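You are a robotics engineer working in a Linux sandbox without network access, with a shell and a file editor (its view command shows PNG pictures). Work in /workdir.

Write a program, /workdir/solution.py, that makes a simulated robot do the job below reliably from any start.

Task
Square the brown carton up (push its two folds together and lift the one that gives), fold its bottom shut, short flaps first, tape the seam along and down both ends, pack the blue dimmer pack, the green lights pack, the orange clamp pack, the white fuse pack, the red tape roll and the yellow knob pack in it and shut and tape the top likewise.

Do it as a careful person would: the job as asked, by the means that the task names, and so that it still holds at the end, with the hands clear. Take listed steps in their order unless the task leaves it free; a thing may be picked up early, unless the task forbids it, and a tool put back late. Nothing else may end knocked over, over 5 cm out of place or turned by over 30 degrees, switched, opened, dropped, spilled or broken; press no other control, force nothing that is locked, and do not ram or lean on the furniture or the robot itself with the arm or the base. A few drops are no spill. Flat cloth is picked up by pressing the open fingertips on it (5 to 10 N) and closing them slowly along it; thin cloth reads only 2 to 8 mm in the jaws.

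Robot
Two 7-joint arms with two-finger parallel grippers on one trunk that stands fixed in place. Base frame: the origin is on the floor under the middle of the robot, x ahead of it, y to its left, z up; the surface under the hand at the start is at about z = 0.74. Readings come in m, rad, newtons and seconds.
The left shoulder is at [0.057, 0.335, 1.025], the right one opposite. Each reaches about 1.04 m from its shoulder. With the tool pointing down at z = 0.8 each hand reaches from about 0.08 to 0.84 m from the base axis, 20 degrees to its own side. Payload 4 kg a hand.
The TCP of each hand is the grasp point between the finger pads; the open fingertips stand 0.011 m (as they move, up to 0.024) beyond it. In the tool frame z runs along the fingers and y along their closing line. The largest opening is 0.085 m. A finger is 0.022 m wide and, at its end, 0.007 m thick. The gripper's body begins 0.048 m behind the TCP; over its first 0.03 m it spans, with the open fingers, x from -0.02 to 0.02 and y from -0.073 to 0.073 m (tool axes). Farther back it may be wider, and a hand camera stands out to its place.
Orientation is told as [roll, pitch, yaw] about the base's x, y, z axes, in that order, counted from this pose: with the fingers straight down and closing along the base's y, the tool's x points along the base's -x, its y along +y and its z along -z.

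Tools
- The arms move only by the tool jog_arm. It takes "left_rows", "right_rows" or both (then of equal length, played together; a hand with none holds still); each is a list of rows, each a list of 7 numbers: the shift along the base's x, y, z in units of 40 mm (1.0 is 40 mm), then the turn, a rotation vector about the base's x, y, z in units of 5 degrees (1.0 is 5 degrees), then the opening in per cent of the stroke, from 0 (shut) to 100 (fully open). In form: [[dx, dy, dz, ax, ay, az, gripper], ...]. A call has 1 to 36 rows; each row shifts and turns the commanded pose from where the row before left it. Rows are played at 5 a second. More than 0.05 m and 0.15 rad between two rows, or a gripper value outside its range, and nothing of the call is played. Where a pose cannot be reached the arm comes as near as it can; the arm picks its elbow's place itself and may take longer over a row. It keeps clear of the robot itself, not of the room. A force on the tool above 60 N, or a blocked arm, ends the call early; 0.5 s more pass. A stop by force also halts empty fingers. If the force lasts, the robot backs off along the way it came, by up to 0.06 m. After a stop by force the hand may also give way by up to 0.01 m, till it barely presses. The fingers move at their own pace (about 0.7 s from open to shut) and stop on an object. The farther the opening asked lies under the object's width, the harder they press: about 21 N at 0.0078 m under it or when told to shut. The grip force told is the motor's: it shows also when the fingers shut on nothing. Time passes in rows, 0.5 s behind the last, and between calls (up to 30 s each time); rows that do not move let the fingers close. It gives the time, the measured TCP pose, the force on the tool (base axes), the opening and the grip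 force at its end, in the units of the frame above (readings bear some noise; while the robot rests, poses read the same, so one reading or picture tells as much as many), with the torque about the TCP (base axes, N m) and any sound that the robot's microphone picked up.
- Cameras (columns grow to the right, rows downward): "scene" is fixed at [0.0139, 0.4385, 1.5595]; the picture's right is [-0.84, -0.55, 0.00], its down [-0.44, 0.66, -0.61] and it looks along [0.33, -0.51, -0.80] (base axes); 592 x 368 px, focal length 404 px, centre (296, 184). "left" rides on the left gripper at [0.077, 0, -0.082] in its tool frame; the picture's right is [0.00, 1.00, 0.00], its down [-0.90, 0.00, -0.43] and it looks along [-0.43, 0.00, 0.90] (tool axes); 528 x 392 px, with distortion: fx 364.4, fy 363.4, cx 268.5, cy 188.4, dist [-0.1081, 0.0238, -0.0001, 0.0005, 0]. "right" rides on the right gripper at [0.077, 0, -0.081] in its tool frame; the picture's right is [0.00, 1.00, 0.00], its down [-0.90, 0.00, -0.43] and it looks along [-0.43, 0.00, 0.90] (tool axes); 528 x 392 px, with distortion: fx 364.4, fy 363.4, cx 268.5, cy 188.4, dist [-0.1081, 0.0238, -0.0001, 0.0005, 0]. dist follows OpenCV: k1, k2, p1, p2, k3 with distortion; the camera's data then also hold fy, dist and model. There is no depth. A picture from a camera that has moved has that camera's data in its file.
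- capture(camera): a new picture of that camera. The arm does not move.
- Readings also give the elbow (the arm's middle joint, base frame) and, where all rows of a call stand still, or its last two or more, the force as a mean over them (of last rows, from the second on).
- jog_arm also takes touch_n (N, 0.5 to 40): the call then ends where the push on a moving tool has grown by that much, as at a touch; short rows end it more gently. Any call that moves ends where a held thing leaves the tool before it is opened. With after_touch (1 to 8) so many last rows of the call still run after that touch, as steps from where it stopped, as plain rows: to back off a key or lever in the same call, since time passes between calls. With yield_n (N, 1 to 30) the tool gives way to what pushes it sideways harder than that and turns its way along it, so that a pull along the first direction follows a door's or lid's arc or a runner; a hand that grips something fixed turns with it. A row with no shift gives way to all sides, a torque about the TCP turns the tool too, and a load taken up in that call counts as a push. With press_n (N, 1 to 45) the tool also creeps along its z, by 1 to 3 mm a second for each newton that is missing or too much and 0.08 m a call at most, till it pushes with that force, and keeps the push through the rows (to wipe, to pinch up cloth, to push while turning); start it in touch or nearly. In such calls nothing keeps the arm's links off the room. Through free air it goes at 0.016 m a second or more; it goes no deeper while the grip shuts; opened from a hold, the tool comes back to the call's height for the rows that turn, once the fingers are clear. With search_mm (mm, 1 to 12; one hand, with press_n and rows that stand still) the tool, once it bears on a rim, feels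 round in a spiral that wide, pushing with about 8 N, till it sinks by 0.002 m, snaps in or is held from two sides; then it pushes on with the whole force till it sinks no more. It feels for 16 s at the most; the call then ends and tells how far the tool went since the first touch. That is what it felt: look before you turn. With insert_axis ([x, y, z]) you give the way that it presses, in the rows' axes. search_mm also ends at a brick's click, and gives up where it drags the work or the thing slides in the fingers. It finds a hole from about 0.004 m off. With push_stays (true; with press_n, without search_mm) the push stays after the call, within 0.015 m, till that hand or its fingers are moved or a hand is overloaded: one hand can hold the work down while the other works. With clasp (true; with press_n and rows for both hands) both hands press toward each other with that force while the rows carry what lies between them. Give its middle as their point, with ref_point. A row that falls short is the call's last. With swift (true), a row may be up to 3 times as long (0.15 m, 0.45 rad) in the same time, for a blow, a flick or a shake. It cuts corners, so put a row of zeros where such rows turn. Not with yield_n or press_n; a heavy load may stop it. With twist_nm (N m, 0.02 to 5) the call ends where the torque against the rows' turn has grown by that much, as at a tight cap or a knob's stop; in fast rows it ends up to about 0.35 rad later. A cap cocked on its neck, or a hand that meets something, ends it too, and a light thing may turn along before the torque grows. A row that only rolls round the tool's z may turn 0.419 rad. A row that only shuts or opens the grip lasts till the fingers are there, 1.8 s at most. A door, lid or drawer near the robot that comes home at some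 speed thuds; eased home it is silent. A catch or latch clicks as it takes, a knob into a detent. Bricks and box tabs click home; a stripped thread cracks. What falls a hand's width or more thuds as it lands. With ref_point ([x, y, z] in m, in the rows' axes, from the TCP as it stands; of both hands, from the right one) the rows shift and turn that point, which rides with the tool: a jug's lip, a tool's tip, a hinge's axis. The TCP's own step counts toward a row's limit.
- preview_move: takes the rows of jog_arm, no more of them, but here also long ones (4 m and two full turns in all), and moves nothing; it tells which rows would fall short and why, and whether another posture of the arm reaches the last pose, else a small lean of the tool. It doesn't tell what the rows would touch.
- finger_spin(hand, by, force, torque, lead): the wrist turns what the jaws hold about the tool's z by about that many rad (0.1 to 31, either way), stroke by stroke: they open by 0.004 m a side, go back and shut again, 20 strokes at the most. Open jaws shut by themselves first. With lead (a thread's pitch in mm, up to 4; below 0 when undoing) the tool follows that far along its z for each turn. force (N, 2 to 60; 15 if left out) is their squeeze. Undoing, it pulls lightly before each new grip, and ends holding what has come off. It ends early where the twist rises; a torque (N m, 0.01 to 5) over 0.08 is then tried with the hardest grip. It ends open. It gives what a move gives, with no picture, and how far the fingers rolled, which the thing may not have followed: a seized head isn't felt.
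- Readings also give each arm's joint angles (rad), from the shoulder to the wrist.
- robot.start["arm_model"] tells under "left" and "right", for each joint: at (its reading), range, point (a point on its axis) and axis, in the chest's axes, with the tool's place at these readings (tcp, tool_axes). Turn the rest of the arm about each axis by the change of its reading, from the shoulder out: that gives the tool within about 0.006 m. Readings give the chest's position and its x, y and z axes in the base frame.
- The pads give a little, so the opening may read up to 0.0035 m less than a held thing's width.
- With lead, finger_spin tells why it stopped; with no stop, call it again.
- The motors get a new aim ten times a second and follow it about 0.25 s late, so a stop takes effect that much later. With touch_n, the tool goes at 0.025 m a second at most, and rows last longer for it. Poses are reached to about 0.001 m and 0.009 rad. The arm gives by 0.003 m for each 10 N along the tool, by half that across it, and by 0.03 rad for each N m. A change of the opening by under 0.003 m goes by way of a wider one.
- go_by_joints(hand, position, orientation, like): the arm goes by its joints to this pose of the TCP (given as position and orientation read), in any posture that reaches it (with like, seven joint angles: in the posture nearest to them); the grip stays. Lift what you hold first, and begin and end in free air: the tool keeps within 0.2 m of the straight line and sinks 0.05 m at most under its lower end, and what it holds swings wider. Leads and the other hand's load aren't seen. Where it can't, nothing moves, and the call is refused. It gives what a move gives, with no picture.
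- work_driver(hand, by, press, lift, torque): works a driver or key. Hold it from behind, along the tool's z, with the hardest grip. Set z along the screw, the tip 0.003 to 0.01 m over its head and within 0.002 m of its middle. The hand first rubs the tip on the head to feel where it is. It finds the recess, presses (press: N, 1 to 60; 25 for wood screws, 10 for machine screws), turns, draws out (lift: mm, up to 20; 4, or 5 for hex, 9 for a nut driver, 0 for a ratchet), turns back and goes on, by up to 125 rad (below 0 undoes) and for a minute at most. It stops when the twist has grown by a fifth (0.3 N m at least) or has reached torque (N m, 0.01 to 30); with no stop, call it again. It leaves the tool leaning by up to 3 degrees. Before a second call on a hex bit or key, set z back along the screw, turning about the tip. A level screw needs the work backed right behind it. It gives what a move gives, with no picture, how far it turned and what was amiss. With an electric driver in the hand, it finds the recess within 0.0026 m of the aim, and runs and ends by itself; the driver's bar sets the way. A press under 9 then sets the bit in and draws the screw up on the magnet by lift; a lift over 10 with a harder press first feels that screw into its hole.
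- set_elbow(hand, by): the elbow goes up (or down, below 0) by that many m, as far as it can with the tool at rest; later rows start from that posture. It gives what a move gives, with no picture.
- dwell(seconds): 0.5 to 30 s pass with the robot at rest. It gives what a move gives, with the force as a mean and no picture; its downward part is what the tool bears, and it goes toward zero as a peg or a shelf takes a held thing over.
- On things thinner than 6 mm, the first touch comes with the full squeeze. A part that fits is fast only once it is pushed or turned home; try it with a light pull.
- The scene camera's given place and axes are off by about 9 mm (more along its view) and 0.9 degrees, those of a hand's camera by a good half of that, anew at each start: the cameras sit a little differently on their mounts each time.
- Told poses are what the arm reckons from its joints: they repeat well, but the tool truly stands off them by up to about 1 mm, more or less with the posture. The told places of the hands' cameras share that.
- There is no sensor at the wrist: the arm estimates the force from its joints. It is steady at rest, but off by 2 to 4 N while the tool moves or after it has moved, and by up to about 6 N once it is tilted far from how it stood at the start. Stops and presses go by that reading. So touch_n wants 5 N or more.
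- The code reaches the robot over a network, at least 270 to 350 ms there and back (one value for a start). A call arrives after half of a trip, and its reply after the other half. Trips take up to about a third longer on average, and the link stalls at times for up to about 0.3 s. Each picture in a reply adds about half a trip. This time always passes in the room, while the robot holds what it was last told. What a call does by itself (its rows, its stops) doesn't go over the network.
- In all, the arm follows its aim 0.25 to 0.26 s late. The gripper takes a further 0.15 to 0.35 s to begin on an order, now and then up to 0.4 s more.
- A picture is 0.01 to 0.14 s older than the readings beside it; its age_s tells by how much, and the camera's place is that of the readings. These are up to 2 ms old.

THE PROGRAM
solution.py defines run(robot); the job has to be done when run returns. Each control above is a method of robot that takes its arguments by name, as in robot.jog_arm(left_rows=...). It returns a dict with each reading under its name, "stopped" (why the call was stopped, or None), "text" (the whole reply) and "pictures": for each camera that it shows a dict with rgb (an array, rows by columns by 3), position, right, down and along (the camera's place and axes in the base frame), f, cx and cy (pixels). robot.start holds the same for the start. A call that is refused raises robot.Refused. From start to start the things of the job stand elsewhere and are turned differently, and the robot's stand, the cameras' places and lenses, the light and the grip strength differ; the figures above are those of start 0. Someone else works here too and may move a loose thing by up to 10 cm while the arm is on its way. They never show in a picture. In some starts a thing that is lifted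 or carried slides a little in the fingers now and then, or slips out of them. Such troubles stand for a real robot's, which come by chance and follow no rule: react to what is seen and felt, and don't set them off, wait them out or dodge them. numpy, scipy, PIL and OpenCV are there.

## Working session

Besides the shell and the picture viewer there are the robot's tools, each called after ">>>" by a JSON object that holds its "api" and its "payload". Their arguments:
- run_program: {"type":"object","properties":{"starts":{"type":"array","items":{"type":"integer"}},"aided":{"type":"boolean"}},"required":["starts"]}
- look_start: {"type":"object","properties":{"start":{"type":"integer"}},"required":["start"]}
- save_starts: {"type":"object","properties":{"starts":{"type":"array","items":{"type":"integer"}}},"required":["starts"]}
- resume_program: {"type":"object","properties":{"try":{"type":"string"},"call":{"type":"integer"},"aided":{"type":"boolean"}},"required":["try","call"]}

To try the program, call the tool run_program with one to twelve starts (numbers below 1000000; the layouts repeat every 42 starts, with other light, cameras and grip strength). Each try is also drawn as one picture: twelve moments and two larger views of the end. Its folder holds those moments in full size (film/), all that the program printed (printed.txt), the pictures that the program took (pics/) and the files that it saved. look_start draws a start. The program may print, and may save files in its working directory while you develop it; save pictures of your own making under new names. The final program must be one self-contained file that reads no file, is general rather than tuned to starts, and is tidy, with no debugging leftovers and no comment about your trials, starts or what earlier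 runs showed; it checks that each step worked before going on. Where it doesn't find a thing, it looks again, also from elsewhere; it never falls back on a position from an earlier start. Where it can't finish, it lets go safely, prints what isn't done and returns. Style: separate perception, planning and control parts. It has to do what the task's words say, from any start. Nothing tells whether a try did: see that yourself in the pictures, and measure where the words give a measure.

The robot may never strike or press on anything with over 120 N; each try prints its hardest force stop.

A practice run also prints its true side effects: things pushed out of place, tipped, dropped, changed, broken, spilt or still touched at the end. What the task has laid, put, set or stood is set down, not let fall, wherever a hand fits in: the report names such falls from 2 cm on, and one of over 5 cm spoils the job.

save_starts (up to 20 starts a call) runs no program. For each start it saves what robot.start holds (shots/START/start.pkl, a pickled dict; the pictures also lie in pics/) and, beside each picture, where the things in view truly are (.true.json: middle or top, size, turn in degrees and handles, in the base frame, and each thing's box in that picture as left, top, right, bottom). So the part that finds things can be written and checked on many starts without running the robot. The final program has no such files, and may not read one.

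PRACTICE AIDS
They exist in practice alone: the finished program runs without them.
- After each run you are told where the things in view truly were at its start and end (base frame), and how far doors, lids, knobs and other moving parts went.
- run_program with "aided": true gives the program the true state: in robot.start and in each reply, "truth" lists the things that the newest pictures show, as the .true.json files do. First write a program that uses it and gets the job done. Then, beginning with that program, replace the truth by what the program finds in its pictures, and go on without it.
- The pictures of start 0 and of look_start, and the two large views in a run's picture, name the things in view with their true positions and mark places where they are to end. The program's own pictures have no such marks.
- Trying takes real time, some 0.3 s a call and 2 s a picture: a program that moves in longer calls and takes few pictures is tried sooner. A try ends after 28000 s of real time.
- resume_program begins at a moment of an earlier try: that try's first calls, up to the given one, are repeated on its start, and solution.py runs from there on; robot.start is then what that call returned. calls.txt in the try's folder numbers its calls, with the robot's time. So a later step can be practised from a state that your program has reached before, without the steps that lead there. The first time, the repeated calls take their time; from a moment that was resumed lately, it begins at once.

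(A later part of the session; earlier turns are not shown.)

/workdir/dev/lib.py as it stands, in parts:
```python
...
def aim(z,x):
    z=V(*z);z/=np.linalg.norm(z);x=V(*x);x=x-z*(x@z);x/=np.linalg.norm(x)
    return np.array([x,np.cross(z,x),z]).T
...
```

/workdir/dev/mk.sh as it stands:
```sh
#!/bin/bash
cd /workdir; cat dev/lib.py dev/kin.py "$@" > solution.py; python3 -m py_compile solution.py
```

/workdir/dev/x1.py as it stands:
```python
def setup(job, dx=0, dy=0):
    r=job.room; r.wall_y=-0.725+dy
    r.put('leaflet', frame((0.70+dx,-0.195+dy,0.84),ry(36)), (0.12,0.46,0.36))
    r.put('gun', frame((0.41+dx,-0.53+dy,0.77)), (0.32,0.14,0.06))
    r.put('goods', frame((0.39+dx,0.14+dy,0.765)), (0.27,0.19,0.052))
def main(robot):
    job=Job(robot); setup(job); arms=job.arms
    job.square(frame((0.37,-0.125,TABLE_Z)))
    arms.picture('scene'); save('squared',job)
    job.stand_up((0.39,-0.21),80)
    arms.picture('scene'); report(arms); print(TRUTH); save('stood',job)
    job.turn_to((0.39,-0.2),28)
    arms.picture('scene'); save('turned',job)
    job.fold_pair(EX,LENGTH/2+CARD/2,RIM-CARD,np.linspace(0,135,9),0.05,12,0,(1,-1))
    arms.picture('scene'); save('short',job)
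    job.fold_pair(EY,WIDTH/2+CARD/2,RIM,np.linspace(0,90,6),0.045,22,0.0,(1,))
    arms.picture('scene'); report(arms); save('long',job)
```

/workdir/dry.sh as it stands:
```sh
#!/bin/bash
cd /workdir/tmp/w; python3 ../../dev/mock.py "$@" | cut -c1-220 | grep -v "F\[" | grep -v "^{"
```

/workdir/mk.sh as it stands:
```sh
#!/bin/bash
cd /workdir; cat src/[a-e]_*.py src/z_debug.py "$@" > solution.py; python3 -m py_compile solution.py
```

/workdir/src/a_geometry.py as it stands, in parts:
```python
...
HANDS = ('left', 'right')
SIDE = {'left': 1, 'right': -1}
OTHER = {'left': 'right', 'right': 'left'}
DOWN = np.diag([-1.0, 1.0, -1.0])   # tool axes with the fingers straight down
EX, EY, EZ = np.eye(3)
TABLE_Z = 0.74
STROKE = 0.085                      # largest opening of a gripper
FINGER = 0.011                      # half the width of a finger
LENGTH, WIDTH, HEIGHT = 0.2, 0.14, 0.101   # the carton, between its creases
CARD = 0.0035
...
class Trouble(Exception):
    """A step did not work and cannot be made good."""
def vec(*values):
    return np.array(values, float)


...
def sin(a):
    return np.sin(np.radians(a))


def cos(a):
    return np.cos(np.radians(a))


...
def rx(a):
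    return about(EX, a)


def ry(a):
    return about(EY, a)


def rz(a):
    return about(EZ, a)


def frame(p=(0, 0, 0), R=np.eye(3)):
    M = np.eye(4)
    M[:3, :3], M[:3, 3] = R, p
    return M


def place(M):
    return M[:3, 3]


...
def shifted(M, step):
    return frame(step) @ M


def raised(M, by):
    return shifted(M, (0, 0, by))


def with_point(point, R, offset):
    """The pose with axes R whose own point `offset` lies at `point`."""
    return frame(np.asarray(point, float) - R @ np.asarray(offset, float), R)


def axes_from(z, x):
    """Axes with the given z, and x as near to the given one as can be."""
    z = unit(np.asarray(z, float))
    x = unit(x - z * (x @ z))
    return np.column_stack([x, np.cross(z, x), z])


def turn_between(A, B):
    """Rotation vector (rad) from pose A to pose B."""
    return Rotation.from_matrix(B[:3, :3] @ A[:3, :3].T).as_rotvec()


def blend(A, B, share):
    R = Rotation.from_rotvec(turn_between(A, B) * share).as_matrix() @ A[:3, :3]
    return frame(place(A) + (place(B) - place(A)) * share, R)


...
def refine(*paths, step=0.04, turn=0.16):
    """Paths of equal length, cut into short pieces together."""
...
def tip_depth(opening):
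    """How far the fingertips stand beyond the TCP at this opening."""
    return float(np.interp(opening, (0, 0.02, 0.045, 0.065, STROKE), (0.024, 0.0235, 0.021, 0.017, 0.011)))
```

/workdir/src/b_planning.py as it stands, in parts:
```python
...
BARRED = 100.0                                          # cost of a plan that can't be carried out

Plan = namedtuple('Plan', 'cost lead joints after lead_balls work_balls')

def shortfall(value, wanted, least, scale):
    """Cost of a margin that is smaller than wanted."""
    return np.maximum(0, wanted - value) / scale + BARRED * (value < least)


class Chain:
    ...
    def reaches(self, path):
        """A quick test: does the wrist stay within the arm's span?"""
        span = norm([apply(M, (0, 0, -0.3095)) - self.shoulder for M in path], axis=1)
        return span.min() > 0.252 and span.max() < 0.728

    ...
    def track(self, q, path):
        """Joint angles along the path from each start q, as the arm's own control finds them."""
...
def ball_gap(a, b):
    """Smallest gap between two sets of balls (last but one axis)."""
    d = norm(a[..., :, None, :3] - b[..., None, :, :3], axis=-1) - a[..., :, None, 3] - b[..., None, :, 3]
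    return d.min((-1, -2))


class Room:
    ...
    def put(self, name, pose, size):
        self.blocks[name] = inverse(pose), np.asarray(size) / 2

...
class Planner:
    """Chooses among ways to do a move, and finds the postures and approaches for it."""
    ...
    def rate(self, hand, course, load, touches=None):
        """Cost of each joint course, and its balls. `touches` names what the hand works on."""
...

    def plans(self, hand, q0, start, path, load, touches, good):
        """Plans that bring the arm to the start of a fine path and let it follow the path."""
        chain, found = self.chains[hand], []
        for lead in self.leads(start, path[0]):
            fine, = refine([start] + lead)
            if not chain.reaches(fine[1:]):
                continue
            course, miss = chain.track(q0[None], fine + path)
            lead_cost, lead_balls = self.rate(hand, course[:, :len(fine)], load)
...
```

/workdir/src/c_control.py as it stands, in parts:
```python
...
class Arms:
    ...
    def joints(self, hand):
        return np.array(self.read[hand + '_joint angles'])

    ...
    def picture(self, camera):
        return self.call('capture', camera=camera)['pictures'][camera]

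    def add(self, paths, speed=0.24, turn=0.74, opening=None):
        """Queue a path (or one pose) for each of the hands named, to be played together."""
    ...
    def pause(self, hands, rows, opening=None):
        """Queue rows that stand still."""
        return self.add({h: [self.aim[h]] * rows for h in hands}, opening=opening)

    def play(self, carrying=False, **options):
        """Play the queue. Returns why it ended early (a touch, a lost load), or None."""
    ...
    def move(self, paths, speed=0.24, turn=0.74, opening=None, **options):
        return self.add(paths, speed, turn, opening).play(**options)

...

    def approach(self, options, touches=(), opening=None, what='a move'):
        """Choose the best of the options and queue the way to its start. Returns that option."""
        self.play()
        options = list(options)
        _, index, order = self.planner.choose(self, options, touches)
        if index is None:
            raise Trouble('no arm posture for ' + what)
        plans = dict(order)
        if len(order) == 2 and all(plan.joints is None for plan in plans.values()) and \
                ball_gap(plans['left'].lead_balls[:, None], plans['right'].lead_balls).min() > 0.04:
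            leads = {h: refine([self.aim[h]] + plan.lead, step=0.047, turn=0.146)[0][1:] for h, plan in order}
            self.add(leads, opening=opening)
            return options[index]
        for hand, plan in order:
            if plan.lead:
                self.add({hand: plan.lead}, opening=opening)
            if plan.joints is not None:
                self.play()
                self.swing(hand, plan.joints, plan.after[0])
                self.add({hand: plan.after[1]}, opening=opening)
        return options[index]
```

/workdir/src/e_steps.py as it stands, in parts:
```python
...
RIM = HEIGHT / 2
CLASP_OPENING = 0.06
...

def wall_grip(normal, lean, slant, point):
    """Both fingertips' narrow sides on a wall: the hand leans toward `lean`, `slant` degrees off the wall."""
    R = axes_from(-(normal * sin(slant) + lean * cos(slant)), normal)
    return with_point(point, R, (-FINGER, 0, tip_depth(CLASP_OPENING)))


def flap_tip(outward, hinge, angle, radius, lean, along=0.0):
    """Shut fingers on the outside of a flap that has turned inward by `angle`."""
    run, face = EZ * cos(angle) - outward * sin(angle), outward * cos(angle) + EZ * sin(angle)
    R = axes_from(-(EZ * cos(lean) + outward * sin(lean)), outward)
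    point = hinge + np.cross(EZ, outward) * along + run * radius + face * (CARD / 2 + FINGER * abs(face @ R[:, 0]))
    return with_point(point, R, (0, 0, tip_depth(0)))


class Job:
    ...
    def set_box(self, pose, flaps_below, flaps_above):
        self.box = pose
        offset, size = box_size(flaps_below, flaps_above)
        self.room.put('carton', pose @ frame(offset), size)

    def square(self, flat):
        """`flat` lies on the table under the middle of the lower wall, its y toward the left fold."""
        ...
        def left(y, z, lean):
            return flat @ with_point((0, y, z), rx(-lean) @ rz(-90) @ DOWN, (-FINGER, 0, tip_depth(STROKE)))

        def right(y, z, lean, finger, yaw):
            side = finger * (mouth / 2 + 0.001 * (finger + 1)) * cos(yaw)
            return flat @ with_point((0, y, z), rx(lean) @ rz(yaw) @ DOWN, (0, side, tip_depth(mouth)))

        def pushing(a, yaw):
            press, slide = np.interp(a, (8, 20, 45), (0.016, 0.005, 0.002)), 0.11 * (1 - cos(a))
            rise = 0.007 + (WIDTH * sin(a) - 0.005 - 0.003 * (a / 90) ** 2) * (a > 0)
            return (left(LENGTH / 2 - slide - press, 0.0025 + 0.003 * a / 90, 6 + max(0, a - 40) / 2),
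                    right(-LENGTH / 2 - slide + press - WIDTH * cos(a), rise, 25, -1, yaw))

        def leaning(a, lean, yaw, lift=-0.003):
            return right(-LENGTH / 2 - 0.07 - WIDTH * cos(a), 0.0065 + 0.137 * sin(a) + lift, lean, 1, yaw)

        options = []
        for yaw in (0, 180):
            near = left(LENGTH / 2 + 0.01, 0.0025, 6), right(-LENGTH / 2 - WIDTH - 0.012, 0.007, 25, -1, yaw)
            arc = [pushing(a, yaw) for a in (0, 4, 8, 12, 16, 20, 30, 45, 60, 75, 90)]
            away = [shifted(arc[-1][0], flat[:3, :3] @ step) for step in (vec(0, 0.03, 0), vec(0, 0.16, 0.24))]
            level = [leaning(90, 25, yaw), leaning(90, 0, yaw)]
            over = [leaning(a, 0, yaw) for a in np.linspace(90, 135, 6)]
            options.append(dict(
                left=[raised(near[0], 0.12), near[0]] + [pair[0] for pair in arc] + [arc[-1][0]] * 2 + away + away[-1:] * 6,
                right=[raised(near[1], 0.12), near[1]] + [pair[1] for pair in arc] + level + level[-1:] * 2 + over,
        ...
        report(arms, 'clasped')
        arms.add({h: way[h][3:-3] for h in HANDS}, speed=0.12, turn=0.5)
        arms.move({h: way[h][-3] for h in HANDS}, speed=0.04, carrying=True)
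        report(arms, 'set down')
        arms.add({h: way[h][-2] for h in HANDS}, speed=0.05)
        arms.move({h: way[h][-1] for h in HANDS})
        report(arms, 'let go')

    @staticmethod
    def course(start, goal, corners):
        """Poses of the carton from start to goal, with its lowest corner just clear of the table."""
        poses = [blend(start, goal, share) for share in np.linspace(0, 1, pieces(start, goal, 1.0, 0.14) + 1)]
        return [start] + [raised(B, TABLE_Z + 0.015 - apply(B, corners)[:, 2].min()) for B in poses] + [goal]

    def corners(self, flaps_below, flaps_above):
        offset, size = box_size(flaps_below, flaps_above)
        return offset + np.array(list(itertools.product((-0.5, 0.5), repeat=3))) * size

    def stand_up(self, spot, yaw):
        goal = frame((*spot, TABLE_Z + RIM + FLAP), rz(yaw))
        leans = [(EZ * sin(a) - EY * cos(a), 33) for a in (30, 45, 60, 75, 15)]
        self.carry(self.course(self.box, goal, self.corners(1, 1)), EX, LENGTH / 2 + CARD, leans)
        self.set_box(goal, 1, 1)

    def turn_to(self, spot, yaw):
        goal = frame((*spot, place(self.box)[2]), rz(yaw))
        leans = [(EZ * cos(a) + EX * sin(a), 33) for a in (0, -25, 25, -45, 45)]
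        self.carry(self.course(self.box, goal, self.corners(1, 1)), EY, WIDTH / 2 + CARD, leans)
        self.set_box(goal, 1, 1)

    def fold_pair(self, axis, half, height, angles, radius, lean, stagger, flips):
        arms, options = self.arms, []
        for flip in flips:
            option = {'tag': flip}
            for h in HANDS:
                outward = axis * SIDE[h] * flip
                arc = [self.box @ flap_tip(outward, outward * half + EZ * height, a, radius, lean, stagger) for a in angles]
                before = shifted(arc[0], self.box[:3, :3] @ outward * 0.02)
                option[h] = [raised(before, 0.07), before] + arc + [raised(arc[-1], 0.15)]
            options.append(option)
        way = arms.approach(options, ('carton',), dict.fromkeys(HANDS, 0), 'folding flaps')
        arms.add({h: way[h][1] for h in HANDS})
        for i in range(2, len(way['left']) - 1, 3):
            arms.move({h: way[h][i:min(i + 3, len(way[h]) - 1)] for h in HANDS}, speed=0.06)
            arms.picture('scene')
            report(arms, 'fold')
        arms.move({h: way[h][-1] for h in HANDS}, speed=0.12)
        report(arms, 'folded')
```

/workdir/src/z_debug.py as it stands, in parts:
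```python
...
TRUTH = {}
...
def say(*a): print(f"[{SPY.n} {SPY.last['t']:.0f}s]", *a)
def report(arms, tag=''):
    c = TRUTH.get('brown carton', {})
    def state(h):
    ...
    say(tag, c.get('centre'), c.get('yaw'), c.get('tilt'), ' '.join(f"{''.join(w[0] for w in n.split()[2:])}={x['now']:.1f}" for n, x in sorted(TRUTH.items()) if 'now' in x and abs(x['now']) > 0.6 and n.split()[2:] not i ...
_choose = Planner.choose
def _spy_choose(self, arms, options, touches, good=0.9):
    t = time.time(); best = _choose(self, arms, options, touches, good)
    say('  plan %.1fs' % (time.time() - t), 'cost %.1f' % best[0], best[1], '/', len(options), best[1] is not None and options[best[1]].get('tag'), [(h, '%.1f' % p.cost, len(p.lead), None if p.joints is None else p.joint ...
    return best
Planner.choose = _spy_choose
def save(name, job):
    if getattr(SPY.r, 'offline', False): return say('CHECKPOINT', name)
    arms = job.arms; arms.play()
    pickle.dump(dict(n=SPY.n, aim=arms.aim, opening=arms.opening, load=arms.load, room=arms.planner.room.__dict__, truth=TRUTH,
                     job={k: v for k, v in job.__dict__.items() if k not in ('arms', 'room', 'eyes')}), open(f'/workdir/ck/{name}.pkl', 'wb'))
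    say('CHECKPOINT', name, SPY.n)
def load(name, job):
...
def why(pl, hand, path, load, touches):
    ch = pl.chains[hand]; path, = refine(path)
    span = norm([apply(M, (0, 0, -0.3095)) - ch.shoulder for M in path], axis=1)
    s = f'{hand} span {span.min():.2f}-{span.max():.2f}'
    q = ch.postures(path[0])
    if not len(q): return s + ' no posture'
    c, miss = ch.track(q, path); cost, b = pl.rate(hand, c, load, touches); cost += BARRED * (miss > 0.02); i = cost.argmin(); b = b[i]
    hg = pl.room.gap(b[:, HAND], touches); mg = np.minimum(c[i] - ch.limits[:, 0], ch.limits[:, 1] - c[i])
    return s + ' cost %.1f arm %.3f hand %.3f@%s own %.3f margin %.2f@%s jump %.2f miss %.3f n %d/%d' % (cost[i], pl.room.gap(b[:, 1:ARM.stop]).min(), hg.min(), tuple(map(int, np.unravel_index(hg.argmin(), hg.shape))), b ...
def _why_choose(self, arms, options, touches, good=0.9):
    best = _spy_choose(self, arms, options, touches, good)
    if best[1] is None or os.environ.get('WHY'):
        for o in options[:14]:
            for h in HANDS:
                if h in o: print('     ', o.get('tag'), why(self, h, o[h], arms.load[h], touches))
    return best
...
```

```bash
cd /workdir; python3 - <<'EOF'
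s=open('src/b_planning.py').read()
a=s.index('    def plans(self, hand')
s=s[:a]+'''    def direct_plans(self, hand, q0, start, way, path, load, touches):
        """Plans that go through the air to the start of a fine path in the posture the arm has."""
        chain, found = self.chains[hand], []
        for lead in self.leads(start, path[0]):
            fine, = refine([start] + lead)
            if chain.reaches(fine[1:]):
                course, miss = chain.track(q0[None], fine + path)
                lead_cost, lead_balls = self.rate(hand, course[:, :len(fine)], load)
                work_cost, work_balls = self.rate(hand, course[:, len(fine):], load, touches)
                cost = way.cost + lead_cost[0] + work_cost[0] + BARRED * (miss[0] > LOST) + 0.012 * len(fine)
                found.append(Plan(cost, way, lead, None, [], lead_balls[0], work_balls[0]))
                if cost < GOOD:
                    break
        return found

    def swung_plans(self, hand, q0, start, way, path, load, touches):
        """Plans that swing the arm by its joints into another posture for the path."""
        chain, found = self.chains[hand], []
        postures = chain.postures(path[0])
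        if not len(postures):
            return found
        courses, miss = chain.track(postures, path)
        work_cost, work_balls = self.rate(hand, courses, load, touches)
        work_cost += way.cost + BARRED * (miss > LOST) + 0.3 + 0.25 * np.abs(postures - q0).max(1)
        keep = [i for i in np.argsort(work_cost)[:14] if work_cost[i] < BARRED]
        for lift in (0, 0.12) if keep else ():
            up, down = refine([start, raised(start, lift)])[0], refine([path[0], raised(path[0], lift)])[0]
            (before, miss_up), (after, miss_down) = chain.track(q0[None], up), chain.track(postures[keep], down)
            swing = before[:, -1:] + (after[:, -1:] - before[:, -1:]) * np.linspace(0, 1, 24)[:, None]
            course = np.concatenate([np.repeat(before, len(keep), 0), swing, after[:, ::-1]], 1)
            cost, balls = self.rate(hand, course, load)
            cost += work_cost[keep] + BARRED * (np.maximum(miss_up, miss_down) > LOST) + 2 * lift
            found += [Plan(cost[j], way, up[-1:] if lift else [], after[j, -1], [down[-1], path[0]], balls[j], work_balls[i])
                      for j, i in enumerate(keep)]
        return found

    def choose(self, arms, ways, touches):
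        """The best of the ways for one hand or both: (cost, [(hand, plan), ...] in the order to approach)."""
        ways = {h: [way for way in ways[h] if self.chains[h].reaches(way.path)] for h in ways}
        if not all(ways.values()):
            return BARRED, None
        fine = iter(refine(*(way.path for h in ways for way in ways[h])))
        ways = {h: [(way, next(fine)) for way in ways[h]] for h in ways}
        now = {h: self.chains[h].balls(arms.joints(h), arms.load[h]) for h in HANDS}
        plans, best = {h: [] for h in ways}, (BARRED, None)

        def apart(a, b):
            return shortfall(np.min(ball_gap(a, b)), 0.045, 0.008, 0.025)

        for search in (self.direct_plans, self.swung_plans):
            for h in ways:
                for way, path in ways[h]:
                    found = search(h, arms.joints(h), arms.aim[h], way, path, arms.load[h], touches)
                    plans[h] += sorted(found, key=lambda plan: plan.cost)[:6]
                plans[h] = sorted(plans[h], key=lambda plan: plan.cost)[:16]
            for chosen in itertools.product(*plans.values()):
                cost = sum(plan.cost for plan in chosen)
                for order in itertools.permutations(zip(ways, chosen)) if cost < best[0] else ():
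                    (first, a), (_, b) = order[0], order[-1]
                    clash = apart(a.lead_balls, now[OTHER[first]])
                    if len(order) == 2:
                        clash += apart(b.lead_balls, a.work_balls[0]) + apart(a.work_balls, b.work_balls)
                    else:
                        clash += apart(a.work_balls, now[OTHER[first]])
                    if cost + clash < best[0]:
                        best = (cost + clash, order)
            if best[0] < GOOD * len(ways):
                break
        return best

'''
s=s.replace("Plan = namedtuple('Plan', 'cost lead joints after lead_balls work_balls')","""GOOD = 1.0                                              # cost below which no better plan is sought
LOST = 0.04                                             # miss (m, rad) at which an arm has lost its path

# One way to do a move with one hand: its path (from free air on), what the step wants back, an extra cost.
Way = namedtuple('Way', 'path note cost', defaults=(None, 0.0))
Plan = namedtuple('Plan', 'cost way lead joints after lead_balls work_balls')""")
open('src/b_planning.py','w').write(s)
s=open('src/c_control.py').read()
a=s.index('    def approach(self')
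s=s[:a]+'''    def approach(self, options, touches=(), opening=None, what='a move'):
        """Choose how to do a move and queue the way to its start.

        Each option holds, for one hand or for both, a list of ways whose paths are equally long.
        Returns the way chosen for each hand.
        """
        self.play()
        cost, order = BARRED, None
        for option in options if isinstance(options, list) else [options]:
            cost, order = min((cost, order), self.planner.choose(self, option, touches), key=lambda pair: pair[0])
            if cost < GOOD * len(option):
                break
        if order is None:
            raise Trouble('no arm posture for ' + what)
        plans = dict(order)
        if len(order) == 2 and all(plan.joints is None for plan in plans.values()) and \\
                ball_gap(plans['left'].lead_balls[:, None], plans['right'].lead_balls).min() > 0.04:
            leads = {h: refine([self.aim[h]] + plan.lead, step=0.047, turn=0.146)[0][1:] for h, plan in order}
            self.add(leads, opening=opening)
        else:
            for hand, plan in order:
                if plan.lead:
                    self.add({hand: plan.lead}, opening=opening)
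                if plan.joints is not None:
                    self.play()
                    self.swing(hand, plan.joints, plan.after[0])
                    self.add({hand: plan.after[1]}, opening=opening)
        return {h: plan.way for h, plan in order}

'''
open('src/c_control.py','w').write(s)
s=open('src/z_debug.py').read()
a=s.index('_choose = Planner.choose'); b=s.index('def save(')
s=s[:a]+s[b:]
a=s.index('def _why_choose')
s=s[:a]+'''_choose = Planner.choose
def _spy_choose(self, arms, ways, touches):
    t = time.time(); best = _choose(self, arms, ways, touches)
    say('  plan %.1fs' % (time.time() - t), 'cost %.1f' % best[0], [(h[0], '%.1f' % p.cost, [w is p.way for w in ways[h]].index(True), len(p.lead), None if p.joints is None else p.joints.round(1).tolist()) for h, p in best[1] or ()])
    if (best[1] is None and not os.environ.get('NOWHY')) or os.environ.get('WHY'):
        for h in ways:
            for i, w in enumerate(ways[h][:30]): print('     ', i, why(self, h, w.path, arms.load[h], touches))
    return best
Planner.choose = _spy_choose
'''
s=s.replace("miss > 0.02","miss > LOST")
open('src/z_debug.py','w').write(s)

s=open('src/e_steps.py').read()
a=s.index('def wall_grip'); b=s.index('def flap_tip')
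s=s[:a]+'''def wall_grip(normal, lean, slant, point):
    """Both fingertips' narrow sides on a wall: the hand leans toward `lean`, `slant` degrees off the wall.

    The camera is on the side away from the wall, unless the hand stands off it steeply enough.
    """
    side = 1 if slant < 60 else -1
    R = axes_from(-(normal * sin(slant) + lean * cos(slant)), normal * side)
    return with_point(point, R, (-FINGER * side, 0, tip_depth(CLASP_OPENING)))


'''+s[b:]
a=s.index('        options = []\n        for yaw in (0, 180):'); b=s.index('    @staticmethod\n    def course')
s=s[:a]+'''        angles = (0, 4, 8, 12, 16, 20, 30, 45, 60, 75, 90)
        near = left(LENGTH / 2 + 0.01, 0.0025, 6)
        arc = [pushing(a, 0)[0] for a in angles]
        away = [shifted(arc[-1], flat[:3, :3] @ step) for step in (vec(0, 0.03, 0), vec(0, 0.16, 0.24))]
        ways = {'left': [Way([raised(near, 0.12), near] + arc + arc[-1:] * 2 + away + away[-1:] * 5)], 'right': []}
        for yaw in (0, 180):
            near = right(-LENGTH / 2 - WIDTH - 0.012, 0.007, 25, -1, yaw)
            level = [leaning(90, 25, yaw)] + [leaning(90, 0, yaw)] * 3
            over = [leaning(a, 0, yaw) for a in np.linspace(99, 135, 5)]
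            ways['right'].append(Way([raised(near, 0.12), near] + [pushing(a, yaw)[1] for a in angles] + level + over))
        way = arms.approach(ways, ('table', 'carton'), {'left': STROKE, 'right': mouth}, 'squaring')
        lefts, rights = way['left'].path, way['right'].path
        arms.add({'left': raised(lefts[1], 0.02), 'right': raised(rights[1], 0.02)})
        arms.add({'left': lefts[1], 'right': rights[1]}, speed=0.06)
        arms.move({'left': lefts[2], 'right': rights[2]}, speed=0.03)
        report(arms, 'push')
        arms.add({'left': lefts[3:8], 'right': rights[3:8]}, speed=0.04)
        arms.move({'left': lefts[8:13], 'right': rights[8:13]}, speed=0.07)
        report(arms, 'up')
        arms.add({'right': rights[13]}, speed=0.03).add({'right': rights[14]}, speed=0.06, turn=0.5)
        arms.move({'left': away})
        report(arms, 'held')
        arms.move({'right': rights[17:]}, speed=0.07)
        report(arms, 'over')
        arms.add({'right': rights[:15:-1]}, speed=0.1)
        arms.move({'right': raised(rights[16], 0.08)})
        report(arms, 'free')
        self.set_box(flat @ frame((0, -0.11, WIDTH / 2 + CARD), rz(90) @ rx(-90)), 1, 1)

    def carry(self, course, normal, half, leans, contact=(0, 0, 0), squeeze=0.006):
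        """Clasp the carton by the two walls that face along `normal` and lead it through `course`."""
        arms, ways = self.arms, {h: [] for h in HANDS}
        for h, lean, slant in itertools.product(HANDS, leans, (33, 47, 66)):
            n = normal * SIDE[h]
            off, on = (wall_grip(n, lean, slant, contact + n * (half + gap)) for gap in (0.022, -squeeze))
            first, last = course[0] @ off, course[-1] @ off
            ways[h].append(Way([raised(first, 0.1), first] + [B @ on for B in course] + [last, raised(last, 0.1)]))
        way = arms.approach(ways, ('carton',), dict.fromkeys(HANDS, CLASP_OPENING), 'carrying the carton')
        path = {h: way[h].path for h in HANDS}
        arms.add({h: path[h][1] for h in HANDS})
        arms.move({h: path[h][2] for h in HANDS}, speed=0.05)
        report(arms, 'clasped')
        arms.add({h: path[h][3:-3] for h in HANDS}, speed=0.12, turn=0.5)
        arms.move({h: path[h][-3] for h in HANDS}, speed=0.04, carrying=True)
        report(arms, 'set down')
        arms.add({h: path[h][-2] for h in HANDS}, speed=0.05)
        arms.move({h: path[h][-1] for h in HANDS})
        report(arms, 'let go')

'''+s[b:]
s=s.replace("leans = [(EZ * sin(a) - EY * cos(a), 33) for a in (30, 45, 60, 75, 15)]","leans = [EZ * sin(a) - EY * cos(a) for a in (20, 40, 60, 80)]")
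s=s.replace("leans = [(EZ * cos(a) + EX * sin(a), 33) for a in (0, -25, 25, -45, 45)]","leans = [EZ * cos(a) + EX * sin(a) for a in (0, -35, 35)]")
a=s.index('    def fold_pair')
s=s[:a]+'''    def fold_pair(self, axis, half, height, angles, radius, lean, stagger, flips):
        arms, options = self.arms, []
        for flip in flips:
            options.append({})
            for h in HANDS:
                outward = axis * SIDE[h] * flip
                arc = [self.box @ flap_tip(outward, outward * half + EZ * height, a, radius, lean, stagger) for a in angles]
                before = shifted(arc[0], self.box[:3, :3] @ outward * 0.02)
                options[-1][h] = [Way([raised(before, 0.07), before] + arc + [raised(arc[-1], 0.15)])]
        way = arms.approach(options, ('carton',), dict.fromkeys(HANDS, 0), 'folding flaps')
        path = {h: way[h].path for h in HANDS}
        arms.add({h: path[h][1] for h in HANDS})
        for i in range(2, len(path['left']) - 1, 3):
            arms.move({h: path[h][i:min(i + 3, len(path[h]) - 1)] for h in HANDS}, speed=0.06)
            arms.picture('scene')
            report(arms, 'fold')
        arms.move({h: path[h][-1] for h in HANDS}, speed=0.12)
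        report(arms, 'folded')

'''
open('src/e_steps.py','w').write(s)
EOF
./mk.sh dev/x1.py; WHY=1 ./dry.sh 19
```

```text
===== 19
[0 0s]   plan 0.3s cost 2.8 [('r', '0.8', 1, 5, None), ('l', '2.0', 0, 0, [0.0, 1.0, -1.3, 1.8, -2.1, -1.1, -0.1])]
      0 left span 0.39-0.46 cost 1.0 arm 0.071 hand -0.001@(17, 5) own 0.180 margin 0.43@(0, 5) jump 0.11 miss 0.005 n 47/30
      0 right span 0.34-0.38 cost 0.5 arm 0.110 hand 0.008@(3, 7) own 0.136 margin 0.29@(4, 3) jump 0.22 miss 0.022 n 19/26
      1 right span 0.34-0.38 cost 0.5 arm 0.109 hand 0.008@(3, 6) own 0.169 margin 0.29@(4, 3) jump 0.21 miss 0.022 n 28/26
[10 36s] CHECKPOINT squared
[10 36s]   plan 1.2s cost 4.9 [('l', '1.8', 2, 0, [-0.3, 1.4, -1.4, 2.3, -0.3, -0.5, 2.1]), ('r', '3.1', 0, 0, [1.5, -0.5, 2.2, 2.3, -0.4, 0.8, -0.5])]
      0 left span 0.34-0.70 cost 104.3 arm -0.036 hand 0.035@(19, 0) own 0.151 margin 0.12@(22, 5) jump 0.23 miss 0.034 n 0/23
      1 left span 0.31-0.64 cost 2.0 arm 0.018 hand 0.010@(3, 5) own 0.207 margin 0.22@(3, 3) jump 0.29 miss 0.032 n 12/23
      2 left span 0.30-0.55 cost 0.4 arm 0.059 hand 0.019@(3, 2) own 0.253 margin 0.21@(0, 3) jump 0.19 miss 0.010 n 17/23
      3 left span 0.29-0.66 cost 1.1 arm 0.048 hand 0.034@(3, 5) own 0.174 margin 0.16@(3, 3) jump 0.21 miss 0.030 n 13/23
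      4 left span 0.26-0.60 cost 1.9 arm 0.062 hand 0.008@(3, 5) own 0.185 margin 0.07@(2, 3) jump 0.23 miss 0.023 n 12/23
      5 left span 0.27-0.53 cost 1.5 arm 0.052 hand 0.018@(3, 1) own 0.234 margin 0.11@(0, 3) jump 0.20 miss 0.012 n 10/23
      6 left span 0.27-0.60 cost 1.5 arm 0.102 hand 0.023@(3, 5) own 0.200 margin 0.07@(1, 3) jump 0.29 miss 0.017 n 4/23
      7 left span 0.23-0.55 no posture
      8 left span 0.25-0.49 no posture
      9 left span 0.27-0.53 cost 2.7 arm 0.065 hand -0.003@(3, 4) own 0.172 margin 0.07@(0, 3) jump 0.28 miss 0.016 n 2/23
      10 left span 0.23-0.49 no posture
      11 left span 0.25-0.45 no posture
      0 right span 0.29-0.58 cost 2.0 arm 0.046 hand 0.028@(4, 5) own 0.148 margin 0.06@(22, 5) jump 0.20 miss 0.014 n 8/23
      1 right span 0.34-0.55 cost 3.6 arm 0.015 hand -0.003@(4, 5) own 0.158 margin 0.14@(22, 5) jump 0.17 miss 0.008 n 2/23
      2 right span 0.41-0.50 cost 204.4 arm -0.014 hand -0.010@(3, 2) own 0.160 margin 0.22@(22, 5) jump 0.14 miss 0.003 n 0/23
      3 right span 0.23-0.54 cost 102.8 arm 0.111 hand 0.020@(4, 5) own 0.131 margin -0.02@(4, 3) jump 0.37 miss 0.022 n 0/23
      4 right span 0.30-0.51 cost 102.5 arm 0.040 hand -0.005@(4, 5) own 0.158 margin 0.20@(5, 3) jump 0.26 miss 0.009 n 0/23
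      5 right span 0.39-0.48 cost 203.7 arm 0.005 hand -0.010@(3, 2) own 0.149 margin 0.22@(22, 5) jump 0.16 miss 0.003 n 0/23
      6 right span 0.21-0.49 no posture
      7 right span 0.28-0.47 cost 102.6 arm 0.060 hand -0.008@(4, 5) own 0.121 margin 0.12@(6, 3) jump 0.24 miss 0.011 n 0/23
      8 right span 0.38-0.45 cost 204.5 arm 0.009 hand -0.011@(3, 1) own 0.129 margin 0.13@(22, 5) jump 0.16 miss 0.004 n 0/23
      9 right span 0.19-0.43 no posture
      10 right span 0.27-0.42 cost 105.3 arm 0.022 hand -0.022@(4, 3) own 0.093 margin 0.06@(9, 3) jump 0.22 miss 0.012 n 0/23
      11 right span 0.36-0.43 cost 205.2 arm -0.015 hand -0.025@(3, 1) own 0.128 margin 0.33@(22, 5) jump 0.16 miss 0.005 n 0/23
[20 64s] CHECKPOINT stood
[20 64s]   plan 0.8s cost 4.8 [('l', '1.5', 6, 1, [0.5, 1.1, -2.0, 1.8, 1.8, 1.8, 0.8]), ('r', '3.3', 0, 0, [0.1, 0.8, 0.0, 1.0, -0.2, 1.9, -0.3])]
      0 left span 0.36-0.54 cost 0.0 arm 0.095 hand 0.087@(3, 4) own 0.206 margin 0.28@(0, 5) jump 0.20 miss 0.010 n 10/18
      1 left span 0.29-0.51 cost 0.7 arm 0.080 hand 0.062@(14, 5) own 0.231 margin 0.17@(14, 3) jump 0.16 miss 0.010 n 13/18
      2 left span 0.23-0.48 cost 103.6 arm 0.023 hand 0.066@(14, 2) own 0.164 margin -0.03@(15, 3) jump 0.27 miss 0.010 n 0/18
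      3 left span 0.37-0.67 cost 101.6 arm 0.012 hand 0.024@(3, 4) own 0.202 margin 0.34@(0, 5) jump 0.24 miss 0.018 n 0/18
      4 left span 0.30-0.62 cost 103.0 arm -0.009 hand 0.021@(3, 0) own 0.195 margin 0.17@(14, 3) jump 0.20 miss 0.008 n 0/18
      5 left span 0.23-0.56 cost 103.8 arm 0.019 hand 0.028@(3, 3) own 0.158 margin -0.04@(16, 3) jump 0.28 miss 0.015 n 0/18
      6 left span 0.35-0.43 cost 0.2 arm 0.080 hand 0.083@(14, 5) own 0.202 margin 0.32@(0, 5) jump 0.33 miss 0.031 n 6/18
      7 left span 0.30-0.38 cost 1.4 arm 0.035 hand 0.059@(14, 5) own 0.202 margin 0.18@(9, 3) jump 0.28 miss 0.011 n 3/18
      8 left span 0.25-0.42 cost 203.7 arm 0.000 hand 0.066@(14, 2) own 0.144 margin 0.04@(16, 3) jump 0.26 miss 0.028 n 0/18
      0 right span 0.47-0.65 cost 0.5 arm 0.083 hand 0.021@(3, 5) own 0.197 margin 0.19@(0, 5) jump 0.13 miss 0.002 n 21/18
      1 right span 0.50-0.69 no posture
      2 right span 0.54-0.73 no posture
      3 right span 0.36-0.61 cost 0.0 arm 0.076 hand 0.020@(3, 5) own 0.212 margin 0.31@(14, 2) jump 0.12 miss 0.006 n 20/18
      4 right span 0.42-0.66 cost 104.4 arm -0.001 hand -0.004@(3, 5) own 0.187 margin 0.11@(0, 5) jump 0.15 miss 0.005 n 0/18
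      5 right span 0.50-0.72 no posture
      6 right span 0.59-0.69 no posture
      7 right span 0.59-0.72 no posture
      8 right span 0.59-0.75 no posture
[32 96s] CHECKPOINT turned
[32 96s]   plan 0.0s cost 100.0 []
      0 left span 0.67-0.75 no posture
      0 right span 0.29-0.40 cost 0.6 arm 0.086 hand 0.081@(2, 5) own 0.067 margin 0.18@(11, 3) jump 0.21 miss 0.010 n 32/16
[32 96s]   plan 0.1s cost 100.0 []
      0 left span 0.66-0.73 cost 0.7 arm 0.073 hand 0.081@(2, 5) own 0.194 margin 0.17@(0, 5) jump 0.19 miss 0.005 n 19/16
      0 right span 0.52-0.65 cost 0.0 arm 0.118 hand 0.124@(2, 5) own 0.211 margin 0.30@(0, 5) jump 0.11 miss 0.002 n 31/16
Traceback (most recent call last):
  File "solution.py", line 716, in run
    try: main(SPY)
         ~~~~^^^^^
  File "solution.py", line 750, in main
    job.fold_pair(EX,LENGTH/2+CARD/2,RIM-CARD,np.linspace(0,135,9),0.05,12,0,(1,-1))
    ~~~~~~~~~~~~~^^^^^^^^^^^^^^^^^^^^^^^^^^^^^^^^^^^^^^^^^^^^^^^^^^^^^^^^^^^^^^^^^^^
  File "solution.py", line 659, in fold_pair
    way = arms.approach(options, ('carton',), dict.fromkeys(HANDS, 0), 'folding flaps')
  File "solution.py", line 501, in approach
    raise Trouble('no arm posture for ' + what)
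Trouble: no arm posture for folding flaps
```

```bash
cd /workdir; python3 - <<'EOF'
s=open('src/b_planning.py').read()
a=s.index('    @staticmethod\n    def leads'); b=s.index('    def direct_plans')
s=s[:a]+'''    def leads(self, hand, start, goal):
        """Ways through the air from one pose to another: straight, over, or back toward the arm's own side."""
        twist = np.degrees(turn_between(start, goal)[2])
        home = vec(0.42, 0.22 * SIDE[hand], 1.1)
        for extra in (0, -360 * np.sign(twist)) if abs(twist) > 80 else (0,):
            for lift, pull in ((0, 0), (0.09, 0), (0.05, 0.45)):
                vias = [blend(start, goal, share) for share in (0.25, 0.5, 0.75)]
                yield [frame(place(M) + EZ * lift + (home - place(M)) * pull, rz(extra * (i + 1) / 4) @ M[:3, :3])
                       for i, M in enumerate(vias)] + [goal] if extra or lift else [goal]

'''+s[b:]
s=s.replace("for lead in self.leads(start, path[0]):","for lead in self.leads(hand, start, path[0]):")
open('src/b_planning.py','w').write(s)
s=open('src/e_steps.py').read()
a=s.index('    def turn_to')
s=s[:a]+'''    def turn_to(self, spot, yaw):
        """Pinch a long flap and swing the empty carton round by it."""
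        arms, goal, options = self.arms, frame((*spot, place(self.box)[2]), rz(yaw)), []
        course = [raised(blend(self.box, goal, share), 0.03) for share in np.linspace(0, 1, 7)]
        for h in ('right', 'left'):
            options.append({h: []})
            for side, flip, pitch in itertools.product((-1, 1), (0, 180), (0, -25, 25)):
                grip = frame((0, side * (WIDTH + CARD) / 2, RIM + 0.05), ry(pitch) @ rz(flip) @ DOWN)
                back = grip @ frame((0, 0, -0.06))
                options[-1][h].append(Way([self.box @ back] + [B @ grip for B in [self.box] + course + [goal]] + [goal @ back]))
        (hand, way), = arms.approach(options, ('carton',), what='turning the carton').items()
        arms.add({hand: way.path[1]}, speed=0.1, opening={hand: 0.04}).play()
        arms.pause([hand], 1, {hand: 0}).play()
        report(arms, 'pinched')
        arms.move({hand: way.path[2]}, speed=0.05, carrying=True)
        arms.picture('scene')
        report(arms, 'lifted')
        arms.move({hand: way.path[3:-2]}, speed=0.1, turn=0.5, carrying=True)
        report(arms, 'turned')
        arms.move({hand: way.path[-2]}, speed=0.05, carrying=True)
        report(arms, 'down')
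        arms.pause([hand], 4, {hand: 0.04}).move({hand: way.path[-1]})
        report(arms, 'free')
        self.set_box(goal, 1, 1)

    def fold_pair(self, axis, half, height, angles, radius, leans):
        arms, ways = self.arms, {h: [] for h in HANDS}
        for h, (first, last) in itertools.product(HANDS, leans):
            outward = axis * SIDE[h]
            arc = [self.box @ flap_tip(outward, outward * half + EZ * height, a, radius, lean)
                   for a, lean in zip(angles, np.linspace(first, last, len(angles)))]
            before = shifted(arc[0], self.box[:3, :3] @ outward * 0.025)
            ways[h].append(Way([raised(before, 0.02), before] + arc + [arc[-1] @ frame((0, 0, -0.13))]))
        way = arms.approach(ways, ('carton',), dict.fromkeys(HANDS, 0), 'folding flaps')
        path = {h: way[h].path for h in HANDS}
        arms.add({h: path[h][1] for h in HANDS})
        for i in range(2, len(path['left']) - 1, 2):
            arms.move({h: path[h][i:min(i + 2, len(path[h]) - 1)] for h in HANDS}, speed=0.06)
            report(arms, 'fold')
        arms.picture('scene')
        arms.move({h: path[h][-1] for h in HANDS}, speed=0.12)
        report(arms, 'folded')

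'''
open('src/e_steps.py','w').write(s)
EOF
cat > dev/x0.py <<'EOF'
def setup(job, dx=0, dy=0):
    r=job.room; r.wall_y=-0.725+dy
    r.put('leaflet', frame((0.70+dx,-0.195+dy,0.84),ry(36)), (0.12,0.46,0.36))
    r.put('gun', frame((0.41+dx,-0.53+dy,0.77)), (0.32,0.14,0.06))
    r.put('goods', frame((0.39+dx,0.14+dy,0.765)), (0.27,0.19,0.052))
def show_truth():
    for n,t in TRUTH.items():
        if 'carton' in n and 'leaflet' not in n or 'tape' in n: print('   ',{k:v for k,v in t.items() if k not in ('box','moves','shut_open','handles')})
EOF
cat > dev/x1.py <<'EOF'
def main(robot):
    job=Job(robot); setup(job); arms=job.arms
    arms.picture('left'); arms.picture('right')
    job.square(frame((0.37,-0.125,TABLE_Z)))
    arms.picture('scene'); save('squared',job)
    job.stand_up((0.39,-0.21),85)
    arms.picture('scene'); arms.picture('left'); arms.picture('right'); report(arms); show_truth(); save('stood',job)
    job.fold_pair(EX,LENGTH/2+CARD/2,RIM-CARD,np.linspace(0,135,10),0.05,[(20,15),(35,20)])
    arms.picture('scene'); save('short',job)
    job.turn_to((0.39,-0.2),28)
    arms.picture('scene'); save('turned',job)
    job.fold_pair(EY,WIDTH/2+CARD/2,RIM,np.linspace(0,90,6),0.042,[(25,25),(40,40)])
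    arms.picture('scene'); report(arms); show_truth(); save('long',job)
EOF
./mk.sh dev/x0.py dev/x1.py; ./dry.sh 19 | grep -v "^    {"
```

```text
===== 19
[2 1s]   plan 0.5s cost 2.2 [('l', '1.4', 0, 4, None), ('r', '0.8', 1, 4, None)]
[9 28s] CHECKPOINT squared
[9 28s]   plan 1.8s cost 6.6 [('l', '1.3', 1, 4, None), ('r', '5.3', 1, 1, [-1.4, 0.4, -0.8, 1.9, -0.6, 1.3, -0.5])]
[18 50s] CHECKPOINT stood
[18 50s]   plan 0.1s cost 1.7 [('l', '0.1', 1, 1, None), ('r', '1.6', 1, 1, None)]
[26 63s] CHECKPOINT short
[26 63s]   plan 0.4s cost 0.6 [('r', '0.6', 1, 1, None)]
[34 75s] CHECKPOINT turned
[34 75s]   plan 0.1s cost 0.7 [('l', '0.5', 1, 1, None), ('r', '0.2', 0, 4, None)]
[40 86s] CHECKPOINT long
```

>>> {"api": "run_program", "payload": {"starts": [19], "aided": true}}

```text
start 19: the program ran to its end; ended at 18 s after 5 calls; force stops 1, the hardest at 71 N; side effects: carton right is still touched; carton left is still touched; picture: runs/021_start19/film.png
truly, at the start (base frame, m): brown carton middle [0.37, -0.125, 0.742], turned -90.0 degrees; blue dimmer pack middle [0.49, 0.192, 0.771], turned -88.0 degrees; brown carton inside top [0.325, -0.125, 0.813], turned -90.0 degrees; green lights pack middle [0.49, 0.086, 0.771], turned -92.0 degrees; orange clamp pack middle [0.39, 0.192, 0.766], turned -93.0 degrees; white fuse pack middle [0.39, 0.086, 0.762], turned -86.0 degrees; red tape roll middle [0.292, 0.192, 0.76], turned -90.0 degrees; yellow knob pack middle [0.292, 0.086, 0.765], turned -94.0 degrees; carton leaflet middle [0.66, -0.195, 0.873], turned -90.0 degrees; brown carton back top flap middle [0.456, -0.265, 0.751], turned to 0.0 degrees (shut 90.0, open 0.0); brown carton back wall middle [0.37, -0.265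, 0.751], turned to 178.0 degrees (shut 90.0, open 0.0); brown carton front top flap middle [0.456, -0.125, 0.742], turned to 0.0 degrees (shut 90.0, open 0.0); brown carton left top flap middle [0.452, -0.095, 0.748], turned to 0.0 degrees (shut 90.0, open 0.0); brown carton left wall middle [0.37, -0.095, 0.748], turned to 2.0 degrees (shut 90.0, open 0.0); goods board middle [0.39, 0.14, 0.745], turned -90.0 degrees; brown carton back bottom flap middle [0.284, -0.265, 0.751], turned to 0.0 degrees (shut 90.0, open 0.0)
truly, at the end (base frame, m): brown carton middle [0.375, -0.15, 0.779], turned -90.0 degrees; blue dimmer pack middle [0.49, 0.192, 0.771], turned -88.0 degrees; brown carton inside top [0.33, -0.123, 0.846], turned -90.0 degrees; green lights pack middle [0.49, 0.086, 0.771], turned -92.0 degrees; orange clamp pack middle [0.39, 0.192, 0.766], turned -93.0 degrees; white fuse pack middle [0.39, 0.086, 0.762], turned -86.0 degrees; red tape roll middle [0.292, 0.192, 0.76], turned -90.0 degrees; yellow knob pack middle [0.292, 0.086, 0.765], turned -94.0 degrees; brown carton right wall middle [0.376, -0.307, 0.846], turned to 2.1 degrees (shut 90.0, open 0.0); brown carton left wall middle [0.375, -0.12, 0.774], turned to 2.1 degrees (shut 90.0, open 0.0); brown carton back wall middle [0.376, -0.276, 0.84], turned to 177.9 degrees (shut 90.0, open 0.0); brown carton right bottom flap middle [0.294, -0.307, 0.845], turned to -0.0 degrees (shut 90.0, open 0.0); brown carton right top flap middle [0.459, -0.306, 0.845], turned to -0.0 degrees (shut 90.0, open 0.0); brown carton left bottom flap middle [0.292, -0.12, 0.774], turned to 0.0 degrees (shut 90.0, open 0.0); brown carton left top flap middle [0.457, -0.119, 0.774], turned to 0.0 degrees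 (shut 90.0, open 0.0); brown carton back bottom flap middle [0.29, -0.277, 0.84], turned to 0.0 degrees (shut 90.0, open 0.0)
truly, parts that move: brown carton back top flap turns from 90 (shut) to 0 (open) degrees: 0 at the start, 0 to 0 on the way, 0 at the end; brown carton back wall turns from 90 (shut) to 0 (open) degrees: 178 at the start, 177.9 to 178 on the way, 177.9 at the end; brown carton front top flap turns from 90 (shut) to 0 (open) degrees: 0 at the start, 0 to 0 on the way, 0 at the end; brown carton left top flap turns from 90 (shut) to 0 (open) degrees: 0 at the start, 0 to 0 on the way, 0 at the end; brown carton left wall turns from 90 (shut) to 0 (open) degrees: 2 at the start, 2 to 2.1 on the way, 2.1 at the end; brown carton back bottom flap turns from 90 (shut) to 0 (open) degrees: 0 at the start, 0 to 0 on the way, 0 at the end; brown carton left bottom flap turns from 90 (shut) to 0 (open) degrees: 0 at the start, 0 to 0 on the way, 0 at the end; brown carton front bottom flap turns from 90 (shut) to 0 (open) degrees: 0 at the start, 0 to 0.4 on the way, 0.4 at the end
[2 0s]   plan 0.4s cost 2.2 [('l', '1.4', 0, 4, None), ('r', '0.8', 1, 4, None)]
[4 13s] push [0.372, -0.126, 0.742] -89.0 0 lw=2.0 L F[ 0.7 22.   6.3] e[ 0.8 14.4  0.3] w85.7 R F[ -3.6 -21.2  -2.1] e[  3.1 -12.7  -0.5] w48.7
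  [5] TEXT ['stopped in row 18 (left hand): the force on the tool passed its limit at 71 N (the readings are from after the stop); the commanded pose is now the me']
Traceback (most recent call last):
  File "solution.py", line 731, in run
    try: main(SPY)
         ~~~~^^^^^
  File "solution.py", line 763, in main
    job.square(frame((0.37,-0.125,TABLE_Z)))
    ~~~~~~~~~~^^^^^^^^^^^^^^^^^^^^^^^^^^^^^^
  File "solution.py", line 593, in square
    arms.move({'left': lefts[8:13], 'right': rights[8:13]}, speed=0.07)
    ~~~~~~~~~^^^^^^^^^^^^^^^^^^^^^^^^^^^^^^^^^^^^^^^^^^^^^^^^^^^^^^^^^^
  File "solution.py", line 468, in move
    return self.add(paths, speed, turn, opening).play(**options)
           ~~~~~~~~~~~~~~~~~~~~~~~~~~~~~~~~~~~~~~~~~~^^^^^^^^^^^
  File "solution.py", line 459, in play
    raise Trouble('an arm was stopped: ' + stop)
<run_path>.Trouble: an arm was stopped: stopped in row 18 (left hand): the force on the tool passed its limit at 71 N (the readings are from after the stop); the commanded pose is now the measured one
```

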